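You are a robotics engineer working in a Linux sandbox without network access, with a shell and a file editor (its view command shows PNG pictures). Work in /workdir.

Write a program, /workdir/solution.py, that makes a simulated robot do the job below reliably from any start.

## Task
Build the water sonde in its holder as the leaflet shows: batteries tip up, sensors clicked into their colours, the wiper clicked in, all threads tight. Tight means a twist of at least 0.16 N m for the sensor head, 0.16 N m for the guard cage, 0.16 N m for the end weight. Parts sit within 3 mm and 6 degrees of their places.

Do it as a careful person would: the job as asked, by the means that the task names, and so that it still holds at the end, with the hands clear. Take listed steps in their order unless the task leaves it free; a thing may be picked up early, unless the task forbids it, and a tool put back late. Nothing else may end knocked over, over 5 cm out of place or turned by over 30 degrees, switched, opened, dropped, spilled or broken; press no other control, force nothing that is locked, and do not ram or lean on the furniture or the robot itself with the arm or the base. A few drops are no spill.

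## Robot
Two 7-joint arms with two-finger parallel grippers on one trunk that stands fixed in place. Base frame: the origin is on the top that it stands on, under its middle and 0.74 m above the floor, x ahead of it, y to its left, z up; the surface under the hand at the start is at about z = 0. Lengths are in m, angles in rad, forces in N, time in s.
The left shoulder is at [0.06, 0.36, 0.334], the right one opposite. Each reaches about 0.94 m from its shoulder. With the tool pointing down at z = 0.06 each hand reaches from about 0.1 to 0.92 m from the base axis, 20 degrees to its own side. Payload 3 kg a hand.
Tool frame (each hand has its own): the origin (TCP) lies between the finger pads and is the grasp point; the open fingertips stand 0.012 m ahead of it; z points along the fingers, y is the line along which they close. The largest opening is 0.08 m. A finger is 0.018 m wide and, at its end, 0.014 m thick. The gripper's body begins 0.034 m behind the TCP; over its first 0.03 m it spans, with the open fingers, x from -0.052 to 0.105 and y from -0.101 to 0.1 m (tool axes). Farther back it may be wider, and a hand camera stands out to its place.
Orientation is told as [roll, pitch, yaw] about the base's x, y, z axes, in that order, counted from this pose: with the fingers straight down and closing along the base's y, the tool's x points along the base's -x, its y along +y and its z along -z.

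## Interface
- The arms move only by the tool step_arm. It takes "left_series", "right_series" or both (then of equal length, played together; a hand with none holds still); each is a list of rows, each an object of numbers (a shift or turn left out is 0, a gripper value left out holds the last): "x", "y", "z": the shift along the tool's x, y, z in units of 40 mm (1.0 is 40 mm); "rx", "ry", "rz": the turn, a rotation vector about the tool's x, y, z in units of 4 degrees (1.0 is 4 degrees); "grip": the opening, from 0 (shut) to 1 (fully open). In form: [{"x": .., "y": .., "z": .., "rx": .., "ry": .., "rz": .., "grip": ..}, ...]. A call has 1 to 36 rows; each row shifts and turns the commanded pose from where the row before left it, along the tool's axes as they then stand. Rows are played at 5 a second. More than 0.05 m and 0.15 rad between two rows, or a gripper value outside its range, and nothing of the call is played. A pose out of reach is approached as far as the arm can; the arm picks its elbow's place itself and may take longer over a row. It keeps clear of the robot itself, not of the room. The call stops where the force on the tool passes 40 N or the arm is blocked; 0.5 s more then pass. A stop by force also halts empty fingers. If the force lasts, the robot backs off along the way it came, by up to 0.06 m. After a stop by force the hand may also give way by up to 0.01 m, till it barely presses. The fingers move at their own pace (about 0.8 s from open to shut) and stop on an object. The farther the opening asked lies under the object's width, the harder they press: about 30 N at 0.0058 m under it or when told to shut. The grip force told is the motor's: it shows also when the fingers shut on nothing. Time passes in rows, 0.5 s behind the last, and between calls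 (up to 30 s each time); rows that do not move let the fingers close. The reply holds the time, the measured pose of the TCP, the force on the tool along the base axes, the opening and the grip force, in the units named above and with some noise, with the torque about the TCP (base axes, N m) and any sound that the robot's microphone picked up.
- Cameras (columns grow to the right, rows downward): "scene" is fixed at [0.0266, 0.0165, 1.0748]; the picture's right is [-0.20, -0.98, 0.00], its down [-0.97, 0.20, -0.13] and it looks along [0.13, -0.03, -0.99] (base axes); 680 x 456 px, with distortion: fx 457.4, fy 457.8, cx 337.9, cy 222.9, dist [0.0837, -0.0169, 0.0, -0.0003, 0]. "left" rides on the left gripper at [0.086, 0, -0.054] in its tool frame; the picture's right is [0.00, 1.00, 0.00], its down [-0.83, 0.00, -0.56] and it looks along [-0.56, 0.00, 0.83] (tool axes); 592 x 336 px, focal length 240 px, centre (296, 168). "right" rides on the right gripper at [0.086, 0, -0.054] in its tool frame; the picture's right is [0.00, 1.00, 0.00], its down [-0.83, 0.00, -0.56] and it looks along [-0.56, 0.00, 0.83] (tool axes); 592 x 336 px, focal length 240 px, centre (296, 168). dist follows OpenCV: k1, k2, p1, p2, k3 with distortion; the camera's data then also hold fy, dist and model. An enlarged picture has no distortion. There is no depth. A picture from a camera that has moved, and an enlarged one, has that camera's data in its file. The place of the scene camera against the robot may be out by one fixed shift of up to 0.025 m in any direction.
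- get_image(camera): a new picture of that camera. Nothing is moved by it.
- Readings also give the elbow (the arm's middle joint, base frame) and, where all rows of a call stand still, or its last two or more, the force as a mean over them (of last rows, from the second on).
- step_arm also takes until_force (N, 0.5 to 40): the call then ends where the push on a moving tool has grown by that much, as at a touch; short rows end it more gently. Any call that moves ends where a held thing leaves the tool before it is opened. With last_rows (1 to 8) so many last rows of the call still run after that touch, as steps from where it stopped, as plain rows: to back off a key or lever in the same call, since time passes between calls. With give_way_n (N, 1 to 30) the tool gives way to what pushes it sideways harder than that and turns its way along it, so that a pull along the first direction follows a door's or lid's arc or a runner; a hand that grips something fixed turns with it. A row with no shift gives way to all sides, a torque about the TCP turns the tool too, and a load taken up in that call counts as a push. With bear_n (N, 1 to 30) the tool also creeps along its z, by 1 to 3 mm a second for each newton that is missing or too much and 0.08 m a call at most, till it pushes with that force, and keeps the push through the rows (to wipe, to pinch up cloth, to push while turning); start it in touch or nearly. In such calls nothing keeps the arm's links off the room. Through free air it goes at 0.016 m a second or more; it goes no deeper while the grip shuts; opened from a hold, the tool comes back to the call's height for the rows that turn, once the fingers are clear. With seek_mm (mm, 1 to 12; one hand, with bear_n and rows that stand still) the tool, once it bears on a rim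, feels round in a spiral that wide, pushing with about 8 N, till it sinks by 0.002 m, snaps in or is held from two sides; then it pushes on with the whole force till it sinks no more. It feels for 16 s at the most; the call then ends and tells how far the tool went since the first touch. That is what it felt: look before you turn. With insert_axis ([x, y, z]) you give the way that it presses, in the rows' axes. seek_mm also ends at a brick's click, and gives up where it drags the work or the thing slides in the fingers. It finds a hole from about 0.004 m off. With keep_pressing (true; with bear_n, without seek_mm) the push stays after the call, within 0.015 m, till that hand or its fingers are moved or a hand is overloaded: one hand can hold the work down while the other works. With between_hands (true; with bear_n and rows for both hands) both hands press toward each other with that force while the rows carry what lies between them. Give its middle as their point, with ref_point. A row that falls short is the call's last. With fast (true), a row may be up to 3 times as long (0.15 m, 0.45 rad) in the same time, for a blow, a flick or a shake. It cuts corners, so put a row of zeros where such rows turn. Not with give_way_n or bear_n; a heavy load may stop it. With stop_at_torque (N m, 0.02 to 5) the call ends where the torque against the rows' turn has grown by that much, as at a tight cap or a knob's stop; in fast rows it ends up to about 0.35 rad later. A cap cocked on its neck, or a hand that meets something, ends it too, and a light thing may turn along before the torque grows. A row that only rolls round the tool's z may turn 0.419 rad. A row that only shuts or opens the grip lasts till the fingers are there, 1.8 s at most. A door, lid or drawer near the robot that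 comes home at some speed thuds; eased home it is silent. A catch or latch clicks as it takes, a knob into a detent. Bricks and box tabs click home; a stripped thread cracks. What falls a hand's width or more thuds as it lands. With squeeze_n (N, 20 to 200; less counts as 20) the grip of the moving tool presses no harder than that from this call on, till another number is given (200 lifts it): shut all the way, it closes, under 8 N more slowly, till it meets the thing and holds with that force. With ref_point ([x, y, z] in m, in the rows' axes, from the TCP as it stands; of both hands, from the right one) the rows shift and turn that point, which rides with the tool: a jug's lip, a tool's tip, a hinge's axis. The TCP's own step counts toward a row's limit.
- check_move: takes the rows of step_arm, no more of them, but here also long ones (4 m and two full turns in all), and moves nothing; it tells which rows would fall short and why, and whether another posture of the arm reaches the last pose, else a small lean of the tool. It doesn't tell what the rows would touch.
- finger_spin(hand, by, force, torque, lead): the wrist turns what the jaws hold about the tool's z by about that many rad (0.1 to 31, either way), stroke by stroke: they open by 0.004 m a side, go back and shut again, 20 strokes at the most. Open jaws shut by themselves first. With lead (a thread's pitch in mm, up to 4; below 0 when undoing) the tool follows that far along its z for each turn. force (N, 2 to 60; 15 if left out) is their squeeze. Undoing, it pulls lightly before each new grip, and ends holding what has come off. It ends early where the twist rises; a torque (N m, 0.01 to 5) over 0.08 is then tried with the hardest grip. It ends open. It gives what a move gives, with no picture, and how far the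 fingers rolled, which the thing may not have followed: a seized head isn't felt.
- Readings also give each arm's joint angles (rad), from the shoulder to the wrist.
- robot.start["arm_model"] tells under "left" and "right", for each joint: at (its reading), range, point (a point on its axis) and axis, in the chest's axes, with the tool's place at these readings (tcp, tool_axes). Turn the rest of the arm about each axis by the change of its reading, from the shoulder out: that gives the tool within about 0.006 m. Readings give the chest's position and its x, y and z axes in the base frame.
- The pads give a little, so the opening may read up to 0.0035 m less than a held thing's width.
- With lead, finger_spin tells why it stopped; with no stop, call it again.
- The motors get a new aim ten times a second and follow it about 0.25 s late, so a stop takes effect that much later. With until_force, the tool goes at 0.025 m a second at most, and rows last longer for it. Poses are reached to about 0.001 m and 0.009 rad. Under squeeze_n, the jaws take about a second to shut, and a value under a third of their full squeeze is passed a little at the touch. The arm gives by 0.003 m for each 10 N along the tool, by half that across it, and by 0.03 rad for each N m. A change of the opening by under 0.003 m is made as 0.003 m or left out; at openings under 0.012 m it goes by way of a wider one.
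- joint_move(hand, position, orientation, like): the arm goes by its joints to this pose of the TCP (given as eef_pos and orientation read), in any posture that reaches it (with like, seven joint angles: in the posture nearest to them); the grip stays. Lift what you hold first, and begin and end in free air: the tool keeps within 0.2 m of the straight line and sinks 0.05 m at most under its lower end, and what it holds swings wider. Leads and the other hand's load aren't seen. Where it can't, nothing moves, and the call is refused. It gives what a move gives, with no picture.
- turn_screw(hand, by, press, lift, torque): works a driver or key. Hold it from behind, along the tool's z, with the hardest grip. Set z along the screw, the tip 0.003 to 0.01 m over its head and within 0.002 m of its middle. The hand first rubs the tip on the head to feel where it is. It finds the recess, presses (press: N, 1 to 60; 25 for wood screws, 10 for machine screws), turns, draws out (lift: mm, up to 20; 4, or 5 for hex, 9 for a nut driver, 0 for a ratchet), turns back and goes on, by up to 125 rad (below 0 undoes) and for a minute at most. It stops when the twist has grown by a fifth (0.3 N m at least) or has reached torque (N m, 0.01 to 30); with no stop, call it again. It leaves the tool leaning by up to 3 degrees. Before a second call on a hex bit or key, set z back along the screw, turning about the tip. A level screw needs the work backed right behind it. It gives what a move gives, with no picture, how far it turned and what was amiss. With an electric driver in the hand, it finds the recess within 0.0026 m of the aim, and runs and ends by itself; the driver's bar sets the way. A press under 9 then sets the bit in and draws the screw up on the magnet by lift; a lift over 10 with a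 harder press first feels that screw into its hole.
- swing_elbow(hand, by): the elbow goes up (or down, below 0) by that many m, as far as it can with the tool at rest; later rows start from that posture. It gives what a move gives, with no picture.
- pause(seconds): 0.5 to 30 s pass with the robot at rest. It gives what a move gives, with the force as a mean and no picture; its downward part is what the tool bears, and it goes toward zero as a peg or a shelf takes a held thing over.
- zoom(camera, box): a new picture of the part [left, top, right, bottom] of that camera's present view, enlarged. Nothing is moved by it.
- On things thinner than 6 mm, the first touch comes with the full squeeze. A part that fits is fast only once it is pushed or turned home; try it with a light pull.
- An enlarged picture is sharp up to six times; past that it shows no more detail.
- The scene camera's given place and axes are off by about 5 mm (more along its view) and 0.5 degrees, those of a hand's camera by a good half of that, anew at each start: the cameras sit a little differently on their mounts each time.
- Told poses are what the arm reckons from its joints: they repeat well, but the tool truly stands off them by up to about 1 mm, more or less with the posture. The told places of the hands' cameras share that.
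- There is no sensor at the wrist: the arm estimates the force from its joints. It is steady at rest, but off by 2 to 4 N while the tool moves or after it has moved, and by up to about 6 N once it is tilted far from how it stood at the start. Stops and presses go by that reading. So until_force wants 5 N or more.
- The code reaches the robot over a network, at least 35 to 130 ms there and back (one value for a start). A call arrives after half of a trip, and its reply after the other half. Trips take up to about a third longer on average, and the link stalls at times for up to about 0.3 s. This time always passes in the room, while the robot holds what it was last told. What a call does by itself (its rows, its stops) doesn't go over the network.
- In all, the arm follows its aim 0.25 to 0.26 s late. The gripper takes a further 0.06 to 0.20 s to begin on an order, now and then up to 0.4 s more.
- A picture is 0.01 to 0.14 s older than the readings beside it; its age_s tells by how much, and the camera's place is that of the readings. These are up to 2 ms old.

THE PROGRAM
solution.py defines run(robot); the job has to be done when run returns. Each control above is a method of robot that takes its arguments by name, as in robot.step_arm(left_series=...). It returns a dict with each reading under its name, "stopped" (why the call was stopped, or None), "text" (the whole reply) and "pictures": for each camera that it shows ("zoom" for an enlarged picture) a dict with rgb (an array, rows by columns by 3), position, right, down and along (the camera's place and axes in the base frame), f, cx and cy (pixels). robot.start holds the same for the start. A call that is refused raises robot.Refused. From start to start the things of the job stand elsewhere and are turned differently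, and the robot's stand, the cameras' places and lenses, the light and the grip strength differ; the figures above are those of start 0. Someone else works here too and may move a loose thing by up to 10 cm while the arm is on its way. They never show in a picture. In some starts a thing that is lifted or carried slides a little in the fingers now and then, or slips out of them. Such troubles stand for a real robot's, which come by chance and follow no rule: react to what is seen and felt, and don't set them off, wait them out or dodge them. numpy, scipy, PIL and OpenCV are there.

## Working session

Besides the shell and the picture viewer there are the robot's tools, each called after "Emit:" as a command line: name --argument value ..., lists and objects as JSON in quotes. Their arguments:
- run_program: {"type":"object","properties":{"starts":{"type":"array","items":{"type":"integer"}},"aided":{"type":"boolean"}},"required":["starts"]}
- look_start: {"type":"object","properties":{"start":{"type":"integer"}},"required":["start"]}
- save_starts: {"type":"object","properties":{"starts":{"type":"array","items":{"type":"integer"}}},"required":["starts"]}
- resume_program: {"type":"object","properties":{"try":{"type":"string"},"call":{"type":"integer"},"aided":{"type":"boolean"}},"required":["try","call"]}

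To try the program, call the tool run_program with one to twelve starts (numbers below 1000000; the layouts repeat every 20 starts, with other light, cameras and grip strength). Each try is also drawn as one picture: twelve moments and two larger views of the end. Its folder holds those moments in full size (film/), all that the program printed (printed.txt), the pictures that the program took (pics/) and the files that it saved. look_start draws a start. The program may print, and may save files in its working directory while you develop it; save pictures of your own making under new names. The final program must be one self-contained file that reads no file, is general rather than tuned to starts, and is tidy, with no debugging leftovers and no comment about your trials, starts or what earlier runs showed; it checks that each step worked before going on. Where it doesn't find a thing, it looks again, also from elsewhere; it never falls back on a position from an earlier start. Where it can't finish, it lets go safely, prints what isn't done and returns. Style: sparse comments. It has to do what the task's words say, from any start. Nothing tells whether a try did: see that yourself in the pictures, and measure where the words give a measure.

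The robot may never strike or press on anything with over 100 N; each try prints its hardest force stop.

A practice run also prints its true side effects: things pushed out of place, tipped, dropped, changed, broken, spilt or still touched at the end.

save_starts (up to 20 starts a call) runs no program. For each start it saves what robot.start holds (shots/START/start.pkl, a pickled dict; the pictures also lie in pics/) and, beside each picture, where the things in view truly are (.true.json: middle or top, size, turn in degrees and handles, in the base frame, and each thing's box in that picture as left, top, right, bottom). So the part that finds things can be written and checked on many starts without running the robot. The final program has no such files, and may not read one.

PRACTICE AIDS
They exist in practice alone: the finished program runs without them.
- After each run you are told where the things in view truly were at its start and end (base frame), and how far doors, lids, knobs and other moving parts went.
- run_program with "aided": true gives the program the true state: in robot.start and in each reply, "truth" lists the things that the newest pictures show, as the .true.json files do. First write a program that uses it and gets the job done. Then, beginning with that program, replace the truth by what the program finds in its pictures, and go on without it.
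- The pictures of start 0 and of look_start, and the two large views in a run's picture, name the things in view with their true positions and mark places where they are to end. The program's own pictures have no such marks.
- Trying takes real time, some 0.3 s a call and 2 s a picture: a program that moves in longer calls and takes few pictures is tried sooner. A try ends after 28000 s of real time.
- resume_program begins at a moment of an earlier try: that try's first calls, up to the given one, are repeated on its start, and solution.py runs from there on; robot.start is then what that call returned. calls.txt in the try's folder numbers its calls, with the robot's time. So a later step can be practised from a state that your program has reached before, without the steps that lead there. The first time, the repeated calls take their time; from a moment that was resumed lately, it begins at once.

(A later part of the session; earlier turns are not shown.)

Emit:
run_program --starts '[0]'

```text
start 0: the program ran to its end; ended at 1 s after 10 calls; force stops 0; side effects: none; picture: runs/003_start0/film.png
truly, at the start (base frame, m): battery housing middle [0.111, 0.22, 0.037], turned -62.0 degrees; green battery middle [0.226, 0.195, 0.025], turned -17.0 degrees; green battery middle [0.426, -0.026, 0.025], turned -160.0 degrees; green battery middle [0.451, 0.222, 0.025], turned -110.0 degrees; green battery middle [0.374, 0.037, 0.025], turned -11.0 degrees; drying capsule middle [0.266, 0.25, 0.036], turned -89.0 degrees; sensor head middle [0.126, 0.12, 0.029], turned -100.0 degrees; acidity sensor middle [0.345, -0.163, 0.032], turned -118.0 degrees; conductivity sensor middle [0.373, -0.229, 0.036], turned -118.0 degrees; oxygen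 sensor middle [0.324, -0.203, 0.04], turned -118.0 degrees; turbidity sensor middle [0.394, -0.189, 0.044], turned -118.0 degrees; wiper middle [0.2, -0.373, 0.006], turned 138.0 degrees; guard cage middle [0.134, 0.018, 0.029], turned 8.0 degrees; end weight middle [0.357, 0.116, 0.01], turned -92.0 degrees; leaflet middle [0.584, -0.036, 0.133], turned -93.0 degrees; cell block middle [0.265, 0.295, 0.012], turned -89.0 degrees
truly, at the end (base frame, m): battery housing middle [0.111, 0.22, 0.037], turned -62.0 degrees; green battery middle [0.226, 0.195, 0.025], turned -17.0 degrees; green battery middle [0.426, -0.026, 0.025], turned -160.0 degrees; green battery middle [0.451, 0.222, 0.025], turned -110.0 degrees; green battery middle [0.374, 0.037, 0.025], turned -11.0 degrees; drying capsule middle [0.266, 0.25, 0.036], turned -89.0 degrees; sensor head middle [0.126, 0.12, 0.029], turned -100.0 degrees; acidity sensor middle [0.345, -0.163, 0.032], turned -118.0 degrees; conductivity sensor middle [0.373, -0.229, 0.036], turned -118.0 degrees; oxygen sensor middle [0.324, -0.203, 0.04], turned -118.0 degrees; turbidity sensor middle [0.394, -0.189, 0.044], turned -118.0 degrees; wiper middle [0.2, -0.373, 0.006], turned 138.0 degrees; guard cage middle [0.134, 0.018, 0.029], turned 8.0 degrees; end weight middle [0.357, 0.116, 0.01], turned -92.0 degrees; leaflet middle [0.584, -0.036, 0.133], turned -93.0 degrees; cell block middle [0.265, 0.295, 0.012], turned -89.0 degrees
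times; it has an f, cx and cy of its own', 'pictures'])
leaf2 (336, 592, 3) {'position': array([ 0.4716, -0.057 ,  0.3833]), 'right': array([0.0022, 1.    , 0.0013]), 'down': array([ 0.8261, -0.0025,  0.5635]), 'along': array([ 5.635e-01, -2.000e-04, -8.261e-01]), 'f': 575.4, 'cx': -85.6, 'cy': 187.2, 'age_s': 0.044} dict_keys(['stopped', 'text', '2.40 times; it has an f, cx and cy of its own', 'pictures'])
leaf3 (336, 592, 3) {'position': array([ 0.4715, -0.057 ,  0.3833]), 'right': array([0.0022, 1.    , 0.0012]), 'down': array([ 0.8261, -0.0025,  0.5635]), 'along': array([ 5.635e-01, -3.000e-04, -8.261e-01]), 'f': 709.7, 'cx': 580.2, 'cy': 497.3, 'age_s': 0.032} dict_keys(['stopped', 'text', '2.96 times; it has an f, cx and cy of its own', 'pictures'])
leaf4 (336, 592, 3) {'position': array([ 0.4715, -0.057 ,  0.3833]), 'right': array([0.0022, 1.    , 0.0012]), 'down': array([ 0.8261, -0.0024,  0.5634]), 'along': array([ 5.634e-01, -3.000e-04, -8.261e-01]), 'f': 709.7, 'cx': 47.4, 'cy': 497.3, 'age_s': 0.019} dict_keys(['stopped', 'text', '2.96 times; it has an f, cx and cy of its own', 'pictures'])
sc0 (455, 680, 3) {'position': array([0.0266, 0.0165, 1.0748]), 'right': array([-0.1969, -0.9804,  0.    ]), 'down': array([-0.9718,  0.1951, -0.1322]), 'along': array([ 0.1297, -0.026 , -0.9912]), 'f': 1307.0, 'cx': 630.2, 'cy': 264.1, 'age_s': 0.017} dict_keys(['stopped', 'text', '2.86 times; it has an f, cx and cy of its own', 'pictures'])
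sc1 (455, 680, 3) {'position': array([0.0266, 0.0165, 1.0748]), 'right': array([-0.1969, -0.9804,  0.    ]), 'down': array([-0.9718,  0.1951, -0.1322]), 'along': array([ 0.1297, -0.026 , -0.9912]), 'f': 1493.2, 'cx': 349.3, 'cy': 301.8, 'age_s': 0.047} dict_keys(['stopped', 'text', '3.26 times; it has an f, cx and cy of its own', 'pictures'])
sc2 (455, 680, 3) {'position': array([0.0266, 0.0165, 1.0748]), 'right': array([-0.1969, -0.9804,  0.    ]), 'down': array([-0.9718,  0.1951, -0.1322]), 'along': array([ 0.1297, -0.026 , -0.9912]), 'f': 1750.7, 'cx': -46.4, 'cy': 542.0, 'age_s': 0.031} dict_keys(['stopped', 'text', '3.83 times; it has an f, cx and cy of its own', 'pictures'])
sc3 (455, 680, 3) {'position': array([0.0266, 0.0165, 1.0748]), 'right': array([-0.1969, -0.9804,  0.    ]), 'down': array([-0.9718,  0.1951, -0.1322]), 'along': array([ 0.1297, -0.026 , -0.9912]), 'f': 3214.4, 'cx': 884.6, 'cy': -14.9, 'age_s': 0.015} dict_keys(['stopped', 'text', '7.03 times; it has an f, cx and cy of its own', 'pictures'])
```

View /workdir/v/sc0.png

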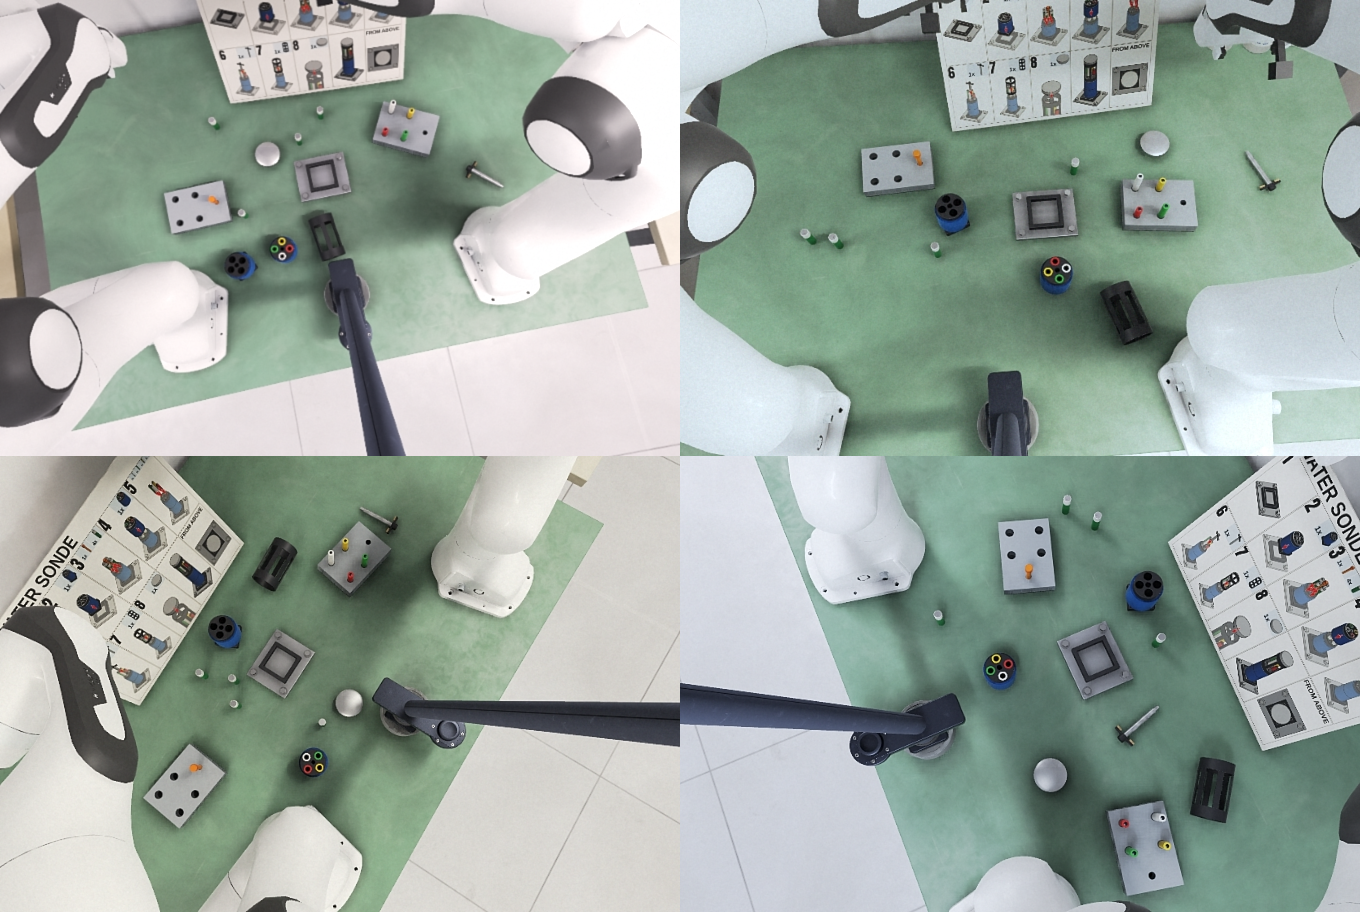

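```bash
cd /workdir; ls runs/003_start0 runs/003_start0/pics; python3 -c "
import cv2, numpy as np
d='runs/003_start0/'
r=lambda n: cv2.rotate(cv2.imread(d+n+'.png'),cv2.ROTATE_180)
cv2.imwrite('v/a.png',np.vstack([np.hstack([r('leaf2'),r('leaf1')]),np.hstack([r('leaf0'),r('leaf')]),np.hstack([r('leaf4'),r('leaf3')])]))
r=lambda n: cv2.imread(d+n+'.png')
cv2.imwrite('v/b.png',np.vstack([np.hstack([r('sc0'),r('sc1')]),np.hstack([r('sc2'),r('sc3')])]))
"
```

```text
runs/003_start0:
calls.txt
film
film.png
leaf.png
leaf0.png
leaf1.png
leaf2.png
leaf3.png
leaf4.png
pics
printed.txt
sc0.png
sc1.png
sc2.png
sc3.png
solution.py

runs/003_start0/pics:
000_left.json
000_left.png
000_right.json
000_right.png
000_scene.json
000_scene.png
001_zoom.json
001_zoom.png
002_zoom.json
002_zoom.png
003_zoom.json
003_zoom.png
004_zoom.json
004_zoom.png
005_zoom.json
005_zoom.png
006_zoom.json
006_zoom.png
007_zoom.json
007_zoom.png
008_zoom.json
008_zoom.png
009_zoom.json
009_zoom.png
010_zoom.json
010_zoom.png
```

View /workdir/v/a.png

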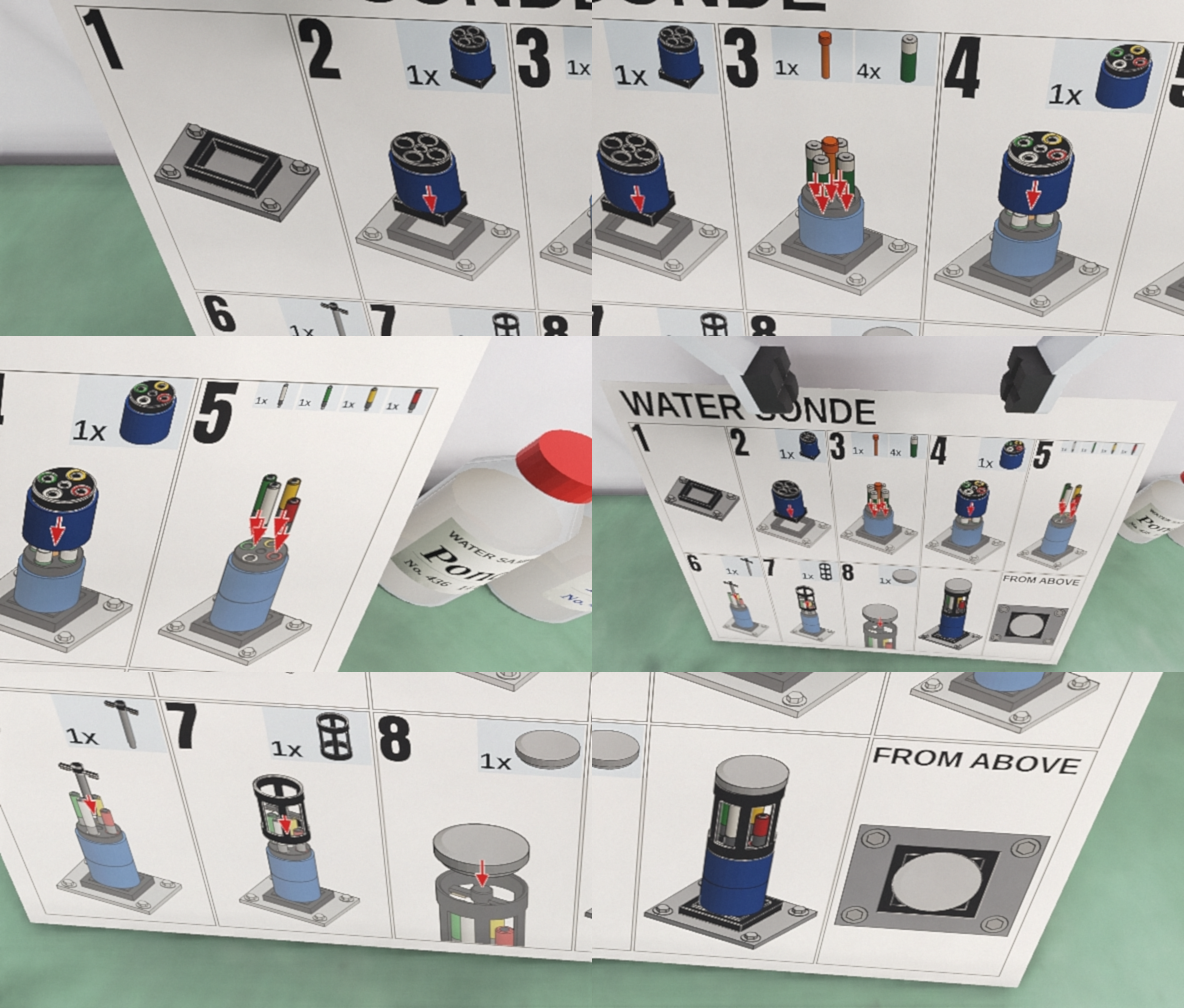

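View /workdir/v/b.png

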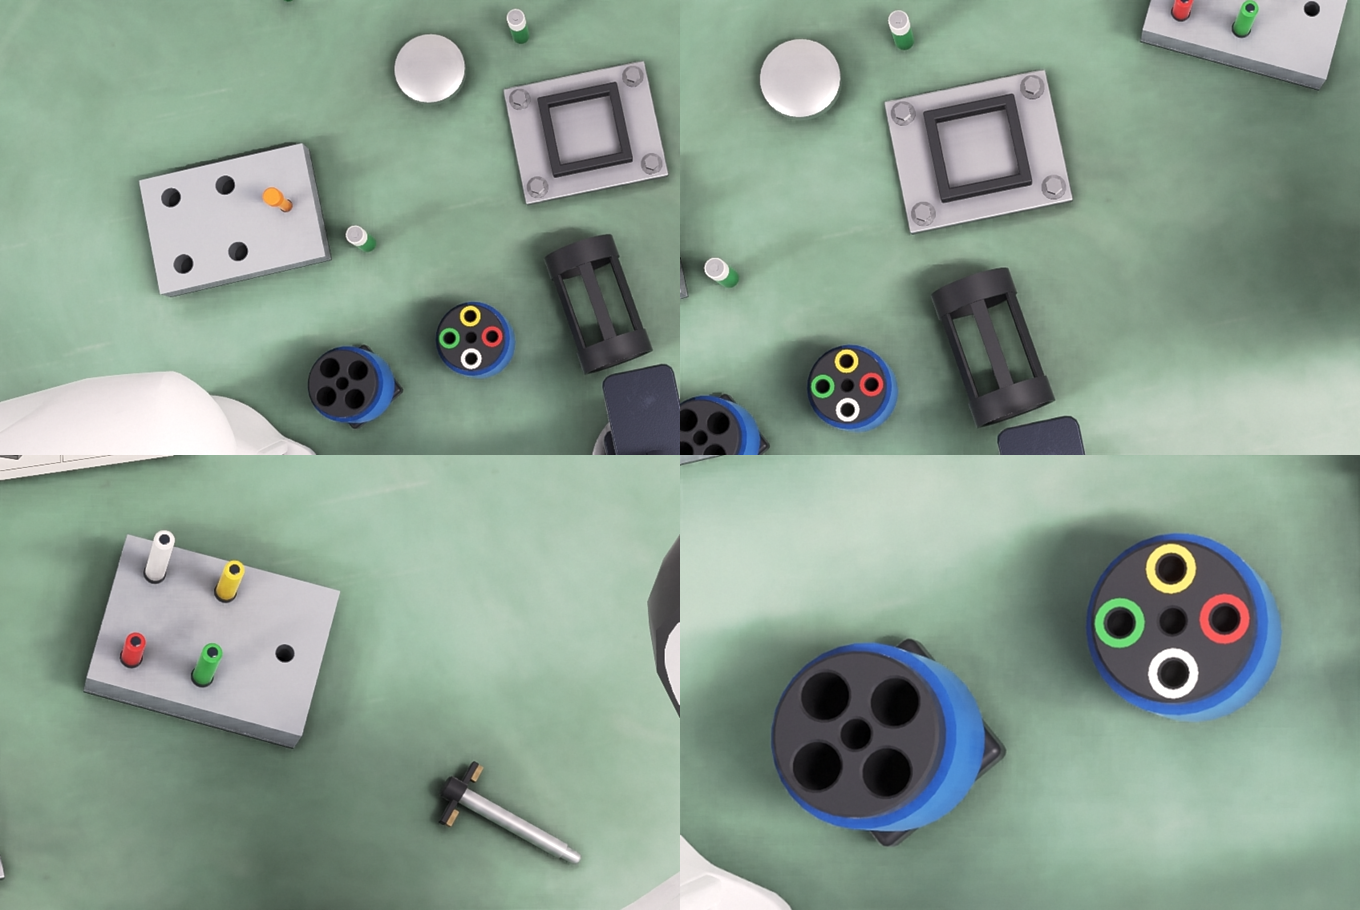

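View /workdir/runs/003_start0/film.png

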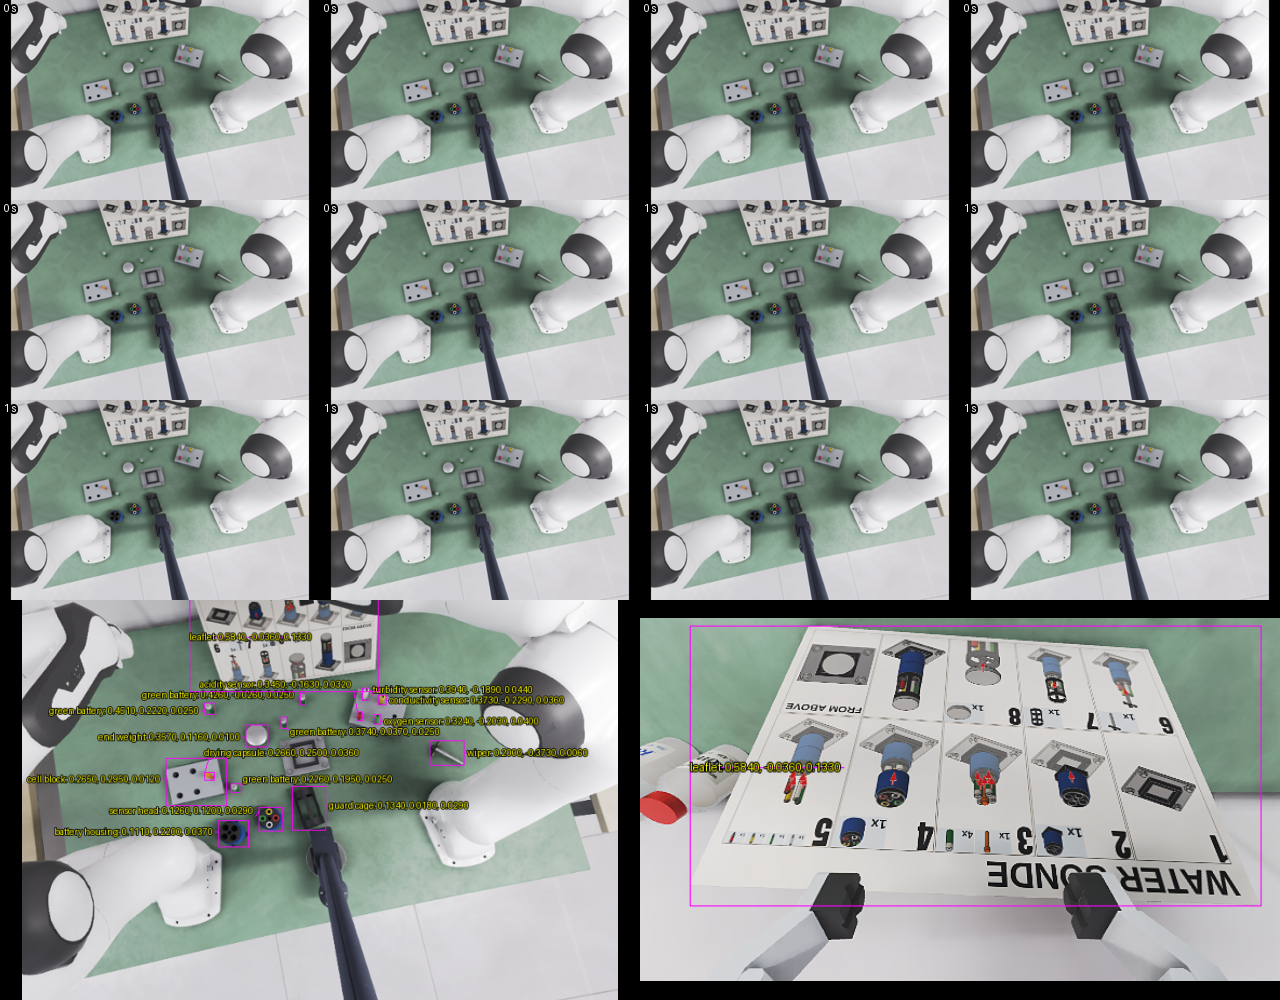

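View /workdir/v/sc1.png

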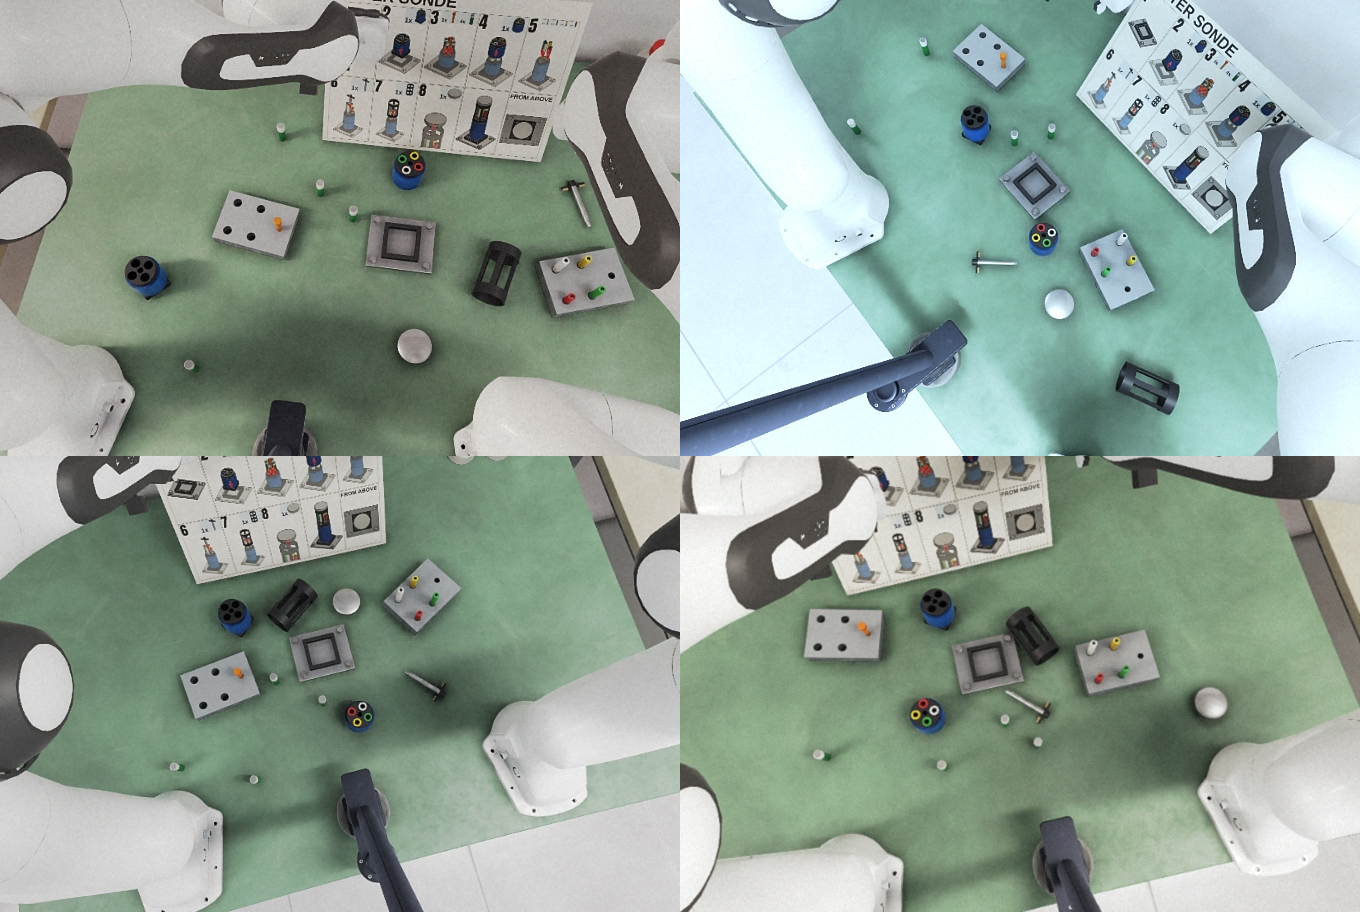

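View /workdir/v/sc2.png

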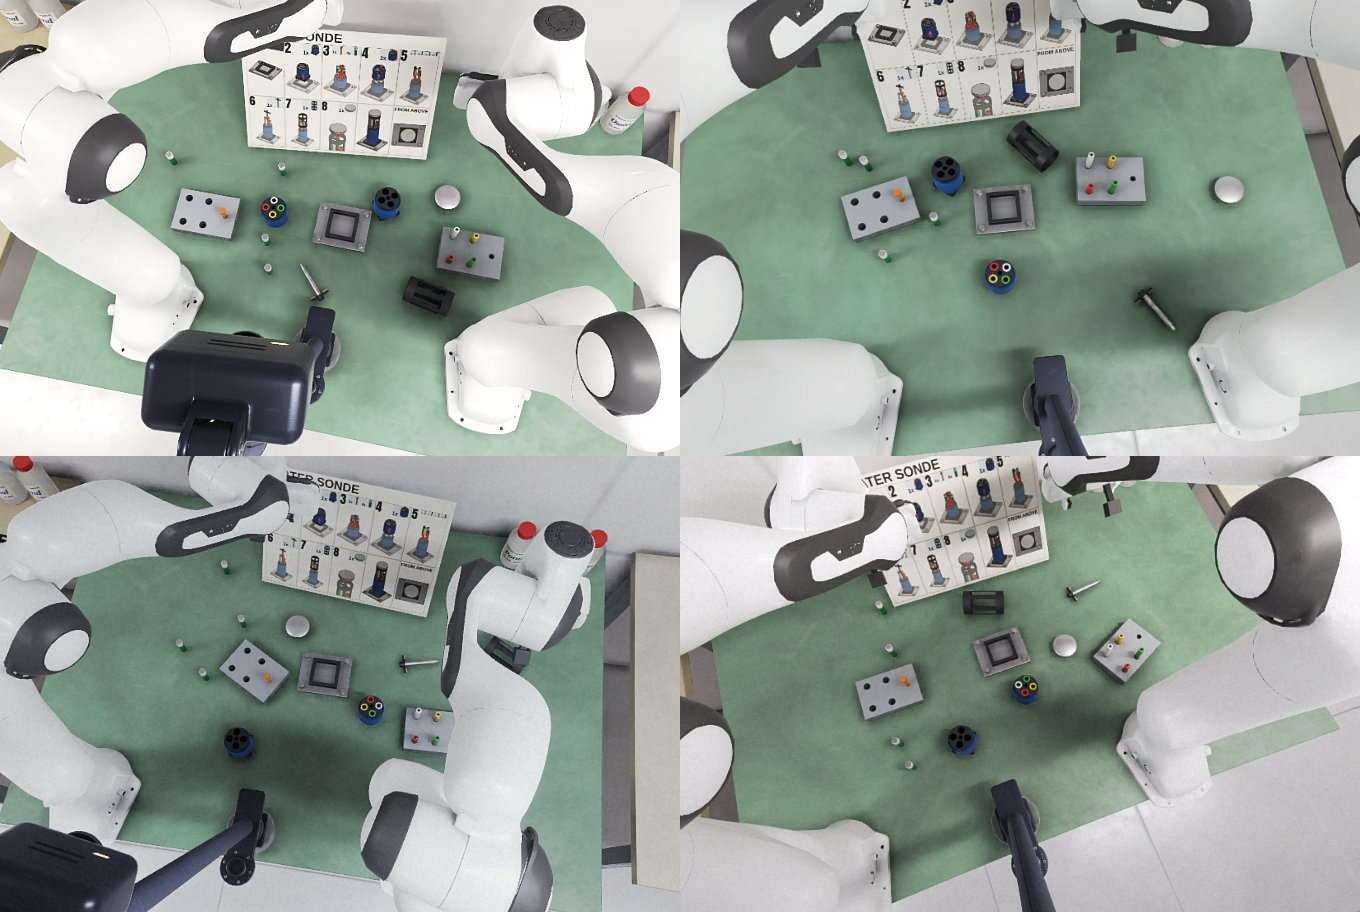

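```bash
cat /workdir/runs/003_start0/calls.txt | head -5; head -c 1500 /workdir/runs/003_start0/printed.txt
```

```text
1 0.1 s zoom
2 0.2 s zoom
3 0.3 s zoom
4 0.4 s zoom
5 0.5 s zoom
leaf (336, 592, 3) {'position': array([ 0.4716, -0.057 ,  0.3833]), 'right': array([0.002 , 1.    , 0.0014]), 'down': array([ 0.826 , -0.0024,  0.5636]), 'along': array([ 0.5636,  0.    , -0.826 ]), 'f': 262.8, 'cx': 280.7, 'cy': 184.2, 'age_s': 0.037} dict_keys(['stopped', 'text', '1.10 times; it has an f, cx and cy of its own', 'pictures'])
1.10 times; it has an f, cx and cy of its own
leaf0 (336, 592, 3) {'position': array([ 0.4716, -0.057 ,  0.3833]), 'right': array([0.0021, 1.    , 0.0014]), 'down': array([ 0.826 , -0.0025,  0.5635]), 'along': array([ 5.635e-01, -1.000e-04, -8.260e-01]), 'f': 575.4, 'cx': 682.4, 'cy': 187.2, 'age_s': 0.014} dict_keys(['stopped', 'text', '2.40 times; it has an f, cx and cy of its own', 'pictures'])
leaf1 (336, 592, 3) {'position': array([ 0.4716, -0.057 ,  0.3834]), 'right': array([0.0022, 1.    , 0.0014]), 'down': array([ 0.8261, -0.0025,  0.5635]), 'along': array([ 5.635e-01, -2.000e-04, -8.261e-01]), 'f': 575.4, 'cx': 298.4, 'cy': 187.2, 'age_s': 0.024} dict_keys(['stopped', 'text', '2.40 times; it has an f, cx and cy of its own', 'pictures'])
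leaf2 (336, 592, 3) {'position': array([ 0.4716, -0.057 ,  0.3833]), 'right': array([0.0022, 1.    , 0.0013]), 'down': array([ 0.8261, -0.0025,  0.5635]), 'along': array([ 5.635e-01, -2.000e-04, -8.261e-01]), 'f': 575.4, 'cx': -85.6, 'cy': 187.2, 'age_s': 0.044} dict_keys(['stopped', 'text', '2.40 times; it has an f, cx and cy of its own', 'pictures'])
leaf3 (336, 592, 3) {'position': array([ 0.4
```

```bash
cd /workdir; mkdir -p dev; cat > dev/lib0.py <<'E'
import numpy as np, cv2, time, pickle
from scipy.spatial.transform import Rotation as Rot
D=np.diag([-1.,1,-1])
def R_of(o): return Rot.from_euler('xyz',o).as_matrix()@D
def ori(R): return Rot.from_matrix(R@D).as_euler('xyz')
def down(yaw,pitch=0): return (Rot.from_euler('z',yaw)*Rot.from_euler('y',pitch)).as_matrix()@D
class B:
    def __init__(s,robot):
        s.r=robot; s.last=robot.start; s.n=0
    def call(s,name,**k):
        t=time.time()
        r=getattr(s.r,name)(**k)
        if 'left_eef_pos' in r: s.last=r
        s.dt=time.time()-t
        return r
    def pose(s,h): return np.array(s.last[h+'_eef_pos']),R_of(s.last[h+'_orientation'])
    def rows(s,h,way,step=0.04,turn=0.12):
        p,R=s.pose(h); out=[]
        for p1,R1 in way:
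            p1=np.array(p1,float); R1=R if R1 is None else R1
            rv=Rot.from_matrix(R.T@R1).as_rotvec()
            n=max(1,int(np.ceil(max(np.linalg.norm(p1-p)/step,np.linalg.norm(rv)/turn))))
            dp=(p1-p)/n; dR=Rot.from_rotvec(rv/n).as_matrix()
            for i in range(n):
                d=R.T@dp/0.04; a=np.degrees(rv/n)/4
                out.append(dict(x=d[0],y=d[1],z=d[2],rx=a[0],ry=a[1],rz=a[2]))
                R=R@dR
            p=p1
        return [{k:float(v) for k,v in r.items()} for r in out]
    def go(s,h,way,grip=None,step=0.04,turn=0.12,still=0,**k):
        rows=s.rows(h,way,step,turn)+[{'x':0.} for i in range(still)]
        if grip is not None: rows[0]['grip']=grip/0.08
        for i in range(0,len(rows),36):
            r=s.call('step_arm',**{h+'_series':rows[i:i+36]},**k)
            if r['stopped']: break
        s.show(h,r,way[-1][0])
        return r
    def show(s,h,r,aim=None):
        p,R=s.pose(h)
        print(f"t={r['clock']:.1f} dt={s.dt:.1f} {h} p={p} o={r[h+'_orientation']} err={None if aim is None else np.round((p-aim)*1000,1)} F={r[h+'_force']} M={r[h+'_moment']} w={r[h+'_width']} g={r[h+'_grip_force']} stop={r['stopped']}", [ (k,v) for k,v in r.items() if not k.startswith(('left_','right_','chest')) and k not in('clock','stopped','text','pictures','truth')])
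    def grip(s,h,w,**k):
        r=s.call('step_arm',**{h+'_series':[{'grip':w/0.08},{'x':0.},{'x':0.}]},**k); s.show(h,r); return r
    def pic(s,cam,name,at=None,size=None):
        p=s.call('get_image',camera=cam)['pictures'][cam]
        if at is not None:
            d=np.array(at)-p['position']; z=d@p['along']
            u=p['cx']+p['f']*(d@p['right'])/z; v=p['cy']+p['f']*(d@p['down'])/z
            hh=p['f']*size/z/2
            H,W=p['rgb'].shape[:2]
            b=[max(0,u-hh*W/H),max(0,v-hh),min(W,u+hh*W/H),min(H,v+hh)]
            p=s.call('zoom',camera=cam,box=[int(x) for x in b])['pictures']['zoom']
        cv2.imwrite(name+'.png',p['rgb'][:,:,::-1])
        pickle.dump({k:p[k] for k in p},open(name+'.pkl','wb'))
        return p
E
cat > solution.py <<'E'
import sys; sys.path.insert(0,'/workdir/dev')
from lib0 import *
def run(robot):
    b=B(robot)
    print(robot.start.get('truth')[:2])
    r=b.go('right',[([0.35,-0.2,0.33],down(0))])
    print(r['text']); print(r.keys(), type(r['pictures']), list(r['pictures']))
    print([t['name'] for t in r.get('truth',[])])
    r=b.go('right',[([0.35,-0.2,0.25],down(0))])
    r=b.go('right',[([0.35,-0.2,0.25],down(0))])
    r=b.call('check_move',right_series=[{'x':-20.}]); print(r['text'], r.keys())
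    r=b.call('check_move',right_series=[{'x':1.}]); print(r['text'], r.keys())
    r=b.call('check_move',right_series=[{'x':6.,'y':5.}]); print(r['text'], r.keys())
    r=b.call('check_move',right_series=[{'rz':60.}]); print(r['text'], r.keys())
    r=b.call('check_move',right_series=[{'rz':-60.}]); print(r['text'], r.keys())
    t=time.time(); b.pic('right','a0'); print(time.time()-t)
    b.go('right',[([0.25,-0.1,0.25],down(np.radians(150)))])
    b.pic('right','a1')
    b.go('right',[([0.3,-0.1,0.25],down(np.radians(150),-0.7))])
    b.pic('right','a2')
    b.go('right',[([0.3,-0.1,0.25],down(np.radians(150),0.4))])
    b.pic('right','a3')
    r=b.call('pause',seconds=0.5); print(r['text'], b.dt)
E
```

```text
(no output)
```

Emit:
run_program --starts '[0]' --aided true

```text
start 0: the program ran to its end; ended at 16 s after 16 calls; force stops 0; side effects: none; picture: runs/004_start0/film.png
truly, at the start (base frame, m): battery housing middle [0.111, 0.22, 0.037], turned -62.0 degrees; green battery middle [0.226, 0.195, 0.025], turned -17.0 degrees; green battery middle [0.426, -0.026, 0.025], turned -160.0 degrees; green battery middle [0.451, 0.222, 0.025], turned -110.0 degrees; green battery middle [0.374, 0.037, 0.025], turned -11.0 degrees; drying capsule middle [0.266, 0.25, 0.036], turned -89.0 degrees; sensor head middle [0.126, 0.12, 0.029], turned -100.0 degrees; acidity sensor middle [0.345, -0.163, 0.032], turned -118.0 degrees; conductivity sensor middle [0.373, -0.229, 0.036], turned -118.0 degrees; oxygen sensor middle [0.324, -0.203, 0.04], turned -118.0 degrees; turbidity sensor middle [0.394, -0.189, 0.044], turned -118.0 degrees; wiper middle [0.2, -0.373, 0.006], turned 138.0 degrees; guard cage middle [0.134, 0.018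, 0.029], turned 8.0 degrees; end weight middle [0.357, 0.116, 0.01], turned -92.0 degrees; leaflet middle [0.584, -0.036, 0.133], turned -93.0 degrees; cell block middle [0.265, 0.295, 0.012], turned -89.0 degrees
truly, at the end (base frame, m): battery housing middle [0.111, 0.22, 0.037], turned -62.0 degrees; green battery middle [0.226, 0.195, 0.025], turned -17.0 degrees; green battery middle [0.426, -0.026, 0.025], turned -160.0 degrees; green battery middle [0.451, 0.222, 0.025], turned -110.0 degrees; green battery middle [0.374, 0.037, 0.025], turned -11.0 degrees; drying capsule middle [0.266, 0.25, 0.036], turned -89.0 degrees; sensor head middle [0.126, 0.12, 0.029], turned -100.0 degrees; acidity sensor middle [0.345, -0.163, 0.032], turned -118.0 degrees; conductivity sensor middle [0.373, -0.229, 0.036], turned -118.0 degrees; oxygen sensor middle [0.324, -0.203, 0.04], turned -118.0 degrees; turbidity sensor middle [0.394, -0.189, 0.044], turned -118.0 degrees; wiper middle [0.2, -0.373, 0.006], turned 138.0 degrees; guard cage middle [0.134, 0.018, 0.029], turned 8.0 degrees; end weight middle [0.357, 0.116, 0.01], turned -92.0 degrees; sensor block middle [0.349, -0.216, 0.015], turned -118.0 degrees; leaflet middle [0.584, -0.036, 0.133], turned -93.0 degrees
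, -4.887])]
t=3.8 dt=0.5 right p=[ 0.3502 -0.2     0.2498] o=[-0.003, -0.004, -0.003] err=[ 0.2  0.  -0.2] F=[-0.8, -0.3, 0.9] M=[0.01, -0.03, 0.14] w=0.08 g=0.1 stop=None [("right joints allow a turn about the tool's z of", [2.269, -4.887])]
right hand would fall short: row 1 (row 1: the arm is stretched; short by 0.309 m and 0.0 rad; no clear posture reaches the last pose from here) dict_keys(['stopped', 'text', 'right hand would fall short', 'truth', 'pictures'])
every row is in reach dict_keys(['stopped', 'text', 'every row is in reach', 'truth', 'pictures'])
every row is in reach dict_keys(['stopped', 'text', 'every row is in reach', 'truth', 'pictures'])
right hand would fall short: row 1 (row 1: the arm would meet the robot's body; short by 0.0 m and 1.78 rad; another posture of the arm reaches the last pose) dict_keys(['stopped', 'text', 'right hand would fall short', 'truth', 'pictures'])
every row is in reach dict_keys(['stopped', 'text', 'every row is in reach', 'truth', 'pictures'])
0.5123367309570312
t=9.6 dt=3.2 right p=[ 0.2496 -0.1002  0.2493] o=[-0.005, -0.002, 2.621] err=[-0.4 -0.2 -0.7] F=[0.5, -0.8, -0.4] M=[0.06, 0.2, 0.14] w=0.08 g=0.1 stop=None [("right joints allow a turn about the tool's z of", [4.538, -2.793])]
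t=11.6 dt=1.1 right p=[ 0.3    -0.1002  0.2504] o=[0.0, -0.705, 2.621] err=[ 0.  -0.2  0.4] F=[-1.2, -0.2, 1.1] M=[-0.11, -0.25, 0.09] w=0.08 g=0.1 stop=None [("right joints allow a turn about the tool's z of", [4.363, -2.443])]
t=14.3 dt=1.6 right p=[ 0.2997 -0.1004  0.2509] o=[0.007, 0.402, 2.616] err=[-0.3 -0.4  0.9] F=[0.5, -0.3, 0.1] M=[-0.06, 0.2, 0.04] w=0.08 g=0.1 stop=None [("right joints allow a turn about the tool's z of", [4.363, -2.618])]
clock: 15.6
left_eef_pos: [0.4664, 0.3771, 0.2981]
left_orientation: [0.0, 0.0, 0.0]
left_force: [-0.9, -1.0, -0.1]
left_mean force: [-0.93, -1.02, -0.03]
left_moment: [0.08, -0.05, 0.03]
left_width: 0.08
left_grip_force: 0.0
left_joint angles: [-0.068, -0.387, 0.024, 2.569, 0.012, 0.96, -0.051]
left_elbow: [0.0171, 0.3551, 0.658]
right_eef_pos: [0.2996, -0.1003, 0.2507]
right_orientation: [0.007, 0.4, 2.616]
right_force: [0.5, -0.3, 0.2]
right_mean force: [0.42, -0.2, 0.14]
right_moment: [-0.07, 0.2, 0.03]
right_width: 0.08
right_grip_force: 0.1
right_joint angles: [1.04, -0.489, -0.068, 2.801, -0.567, 0.89, -1.258]
right_elbow: [0.0269, -0.4282, 0.6519]
chest position: [-0.0, -0.0001, 0.3341]
chest axes: [[1.0, 0.0, 0.0], [0.0, 1.0, 0.0], [0.0, 0.0, 1.0]] 0.6936659812927246
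```

```bash
cd /workdir; head -40 runs/004_start0/printed.txt | cut -c1-400; ls runs/004_start0/pics; cat > dev/m.py <<'E'
import sys,cv2,numpy as np
# montage: m.py cols scale files...
cols=int(sys.argv[1]); sc=float(sys.argv[2]); ims=[cv2.imread(f) for f in sys.argv[3:]]
H=max(i.shape[0] for i in ims); W=max(i.shape[1] for i in ims)
rows=(len(ims)+cols-1)//cols
o=np.zeros((rows*H,cols*W,3),np.uint8)
for k,(i,f) in enumerate(zip(ims,sys.argv[3:])):
    i=i.copy(); cv2.putText(i,f.split('/')[-1][:-4],(3,14),0,0.5,(255,0,255),1)
    o[k//cols*H:k//cols*H+i.shape[0],k%cols*W:k%cols*W+i.shape[1]]=i
if sc!=1: o=cv2.resize(o,None,fx=sc,fy=sc,interpolation=cv2.INTER_AREA if sc<1 else cv2.INTER_CUBIC)
cv2.imwrite('/workdir/v/m.png',o)
E
python3 dev/m.py 2 1 runs/004_start0/a?.png
```

```text
[{'name': 'battery housing', 'centre': [0.111, 0.22, 0.037], 'size': [0.058, 0.058, 0.074], 'yaw': -62.0, 'tilt': 0, 'foot_top_z': [0.0, 0.074]}, {'name': 'green battery', 'centre': [0.226, 0.195, 0.025], 'size': [0.014, 0.014, 0.05], 'yaw': -17.0, 'tilt': 0, 'foot_top_z': [0.0, 0.05]}]
t=2.0 dt=1.3 right p=[ 0.3493 -0.2002  0.3292] o=[0.004, -0.003, -0.002] err=[-0.7 -0.2 -0.8] F=[0.7, 0.5, 0.4] M=[-0.15, 0.31, 0.05] w=0.08 g=0.0 stop=None [("right joints allow a turn about the tool's z of", [2.269, -5.061])]
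clock: 2.0
left_eef_pos: [0.4664, 0.3768, 0.298]
left_orientation: [0.0, 0.0, 0.0]
left_force: [-0.2, -1.0, -0.2]
left_moment: [0.05, 0.01, 0.02]
left_width: 0.08
left_grip_force: 0.1
left_joint angles: [-0.066, -0.387, 0.024, 2.569, 0.012, 0.96, -0.051]
left_elbow: [0.0171, 0.3551, 0.658]
right_eef_pos: [0.3493, -0.2002, 0.3292]
right_orientation: [0.004, -0.003, -0.002]
right_force: [0.7, 0.5, 0.4]
right_moment: [-0.15, 0.31, 0.05]
right_width: 0.08
right_grip_force: 0.0
right_joint angles: [0.438, -0.698, 0.059, 2.719, 0.044, 1.115, 0.468]
right_elbow: [-0.0688, -0.4151, 0.629]
right joints allow a turn about the tool's z of: [2.269, -5.061]
chest position: [-0.0, -0.0001, 0.3341]
chest axes: [[1.0, -0.0001, 0.0], [0.0001, 1.0, 0.0], [0.0, 0.0, 1.0]]
dict_keys(['stopped', 'text', 'clock', 'left_eef_pos', 'left_orientation', 'left_force', 'left_moment', 'left_width', 'left_grip_force', 'left_joint angles', 'left_elbow', 'right_eef_pos', 'right_orientation', 'right_force', 'right_moment', 'right_width', 'right_grip_force', 'right_joint angles', 'right_elbow', "right joints allow a turn about the tool's z of", 'chest position', 'chest axes', 'tru
['battery housing', 'green battery', 'green battery', 'green battery', 'green battery', 'drying capsule', 'sensor head', 'acidity sensor', 'conductivity sensor', 'oxygen sensor', 'turbidity sensor', 'wiper', 'guard cage', 'end weight', 'sensor block', 'cell block']
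t=3.0 dt=0.6 right p=[ 0.3504 -0.2001  0.2514] o=[-0.002, 0.005, 0.005] err=[ 0.4 -0.1  1.4] F=[-1.1, 0.2, 0.7] M=[-0.12, -0.08, 0.25] w=0.08 g=0.1 stop=None [("right joints allow a turn about the tool's z of", [2.269, -4.887])]
t=3.8 dt=0.5 right p=[ 0.3502 -0.2     0.2498] o=[-0.003, -0.004, -0.003] err=[ 0.2  0.  -0.2] F=[-0.8, -0.3, 0.9] M=[0.01, -0.03, 0.14] w=0.08 g=0.1 stop=None [("right joints allow a turn about the tool's z of", [2.269, -4.887])]
right hand would fall short: row 1 (row 1: the arm is stretched; short by 0.309 m and 0.0 rad; no clear posture reaches the last pose from here) dict_keys(['stopped', 'text', 'right hand would fall short', 'truth', 'pictures'])
every row is in reach dict_keys(['stopped', 'text', 'every row is in reach', 'truth', 'pictures'])
every row is in reach dict_keys(['stopped', 'text', 'every row is in reach', 'truth', 'pictures'])
right hand would fall short: row 1 (row 1: the arm would meet the robot's body; short by 0.0 m and 1.78 rad; another posture of the arm reaches the last pose) dict_keys(['stopped', 'text', 'right hand would fall short', 'truth', 'pictures'])
every row is in reach dict_keys(['stopped', 'text', 'every row is in reach', 'truth', 'pictures'])
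0.5123367309570312
t=9.6 dt=3.2 right p=[ 0.2496 -0.1002  0.2493] o=[-0.005, -0.002, 2.621] err=[-0.4 -0.2 -0.7] F=[0.5, -0.8, -0.4] M=[0.06, 0.2, 0.14] w=0.08 g=0.1 stop=None [("right joints allow a turn about the tool's z of", [4.538, -2.793])]
t=11.6 dt=1.1 right p=[ 0.3    -0.1002  0.2504] o=[0.0, -0.705, 2.621] err=[ 0.  -0.2  0.4] F=[-1.2, -0.2, 1.1] M=[-0.11, -0.25, 0.09] w=0.08 g=0.1 stop=None [("right joints allow a turn about the tool's z of", [4.363, -2.443])]
t=14.3 dt=1.6 right p=[ 0.2997 -0.1004  0.2509] o=[0.007, 0.402, 2.616] err=[-0.3 -0.4  0.9] F=[0.5, -0.3, 0.1] M=[-0.06, 0.2, 0.04] w=0.08 g=0.1 stop=None [("right joints allow a turn about the tool's z of", [4.363, -2.618])]
clock: 15.6
left_eef_pos: [0.4664, 0.3771, 0.2981]
left_orientation: [0.0, 0.0, 0.0]
left_force: [-0.9, -1.0, -0.1]
left_mean force: [-0.93, -1.02, -0.03]
000_left.json
000_left.png
000_right.json
000_right.png
000_scene.json
000_scene.png
009_right.json
009_right.png
012_right.json
012_right.png
014_right.json
014_right.png
016_right.json
016_right.png
```

View /workdir/v/m.png

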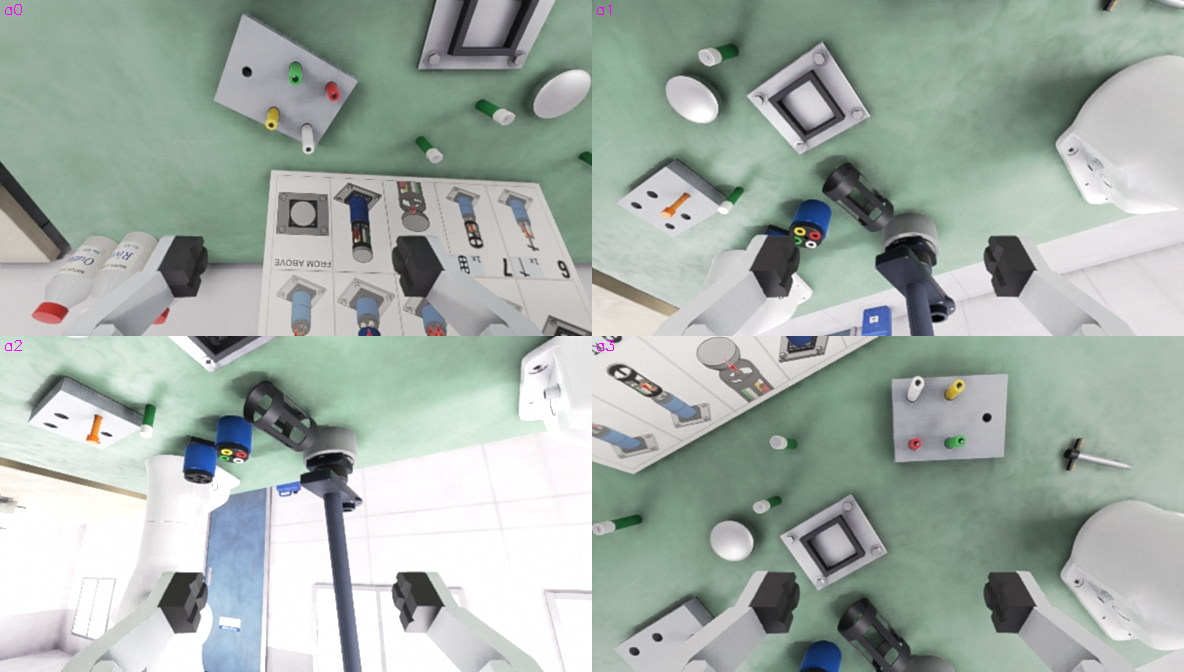

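```bash
cd /workdir; sed -i "s/if not k.startswith(('left_','right_','chest'))/if not k.startswith(('left_','right_','chest','left j','right j'))/" dev/lib0.py; cat > solution.py <<'E'
import sys; sys.path.insert(0,'/workdir/dev')
from lib0 import *
def run(robot):
    b=B(robot)
    T={t['name']:t for t in robot.start['truth']}
    rad=np.radians
    b.go('left',[([0.35,0.3,0.35],down(0)),([0.33,0.2,0.29],down(rad(-90),rad(-56)))])
    b.go('right',[([0.35,-0.2,0.35],down(0))])
    P=np.array([0.33,0.0,0.26])
    def show(name,z,yaw,size=0.11,off=0.02,w=0.075):
        c=np.array(T[name]['centre']); c[2]=z
        n=name.split()[0]
        b.go('right',[(c+[0,0,0.22],down(yaw)),(c+[0,0,0.07],down(yaw))],grip=w,still=2)
        b.pic('right',n+'_top',at=T[name]['centre'],size=size)
        b.go('right',[(c,down(yaw))],step=0.02,still=2)
        b.pic('right',n+'_pre')
        b.grip('right',0)
        b.go('right',[(c+[0,0,0.22],down(yaw)),(P,down(rad(90)))],still=2)
        b.pic('right',n+'_held')
        b.pic('left',n+'_side',at=P-[0,0,off],size=size)
        b.go('right',[(P,down(rad(90),rad(-70)))],still=2)
        b.pic('left',n+'_under',at=P+[0,off,0],size=size)
        b.go('right',[(P,down(rad(90))),(c+[0,0,0.22],down(yaw)),(c+[0,0,0.03],down(yaw))])
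        b.go('right',[(c+[0,0,0.0005],down(yaw))],step=0.005,still=2)
        b.grip('right',w)
        b.go('right',[(c+[0,0,0.22],down(yaw))])
    show('battery housing',0.05,rad(0),off=0.013)
    show('sensor head',0.036,rad(90),off=0.01)
    show('end weight',0.0135,rad(90),off=0.005,size=0.07)
    show('turbidity sensor',0.072,rad(35),off=0.03,w=0.03)
    show('acidity sensor',0.05,rad(35),off=0.02,w=0.03)
    show('guard cage',0.029,rad(-127+180),off=0.0)
    show('wiper',0.0125,rad(-73+180),off=0.005,w=0.04)
E
```

```text
(no output)
```

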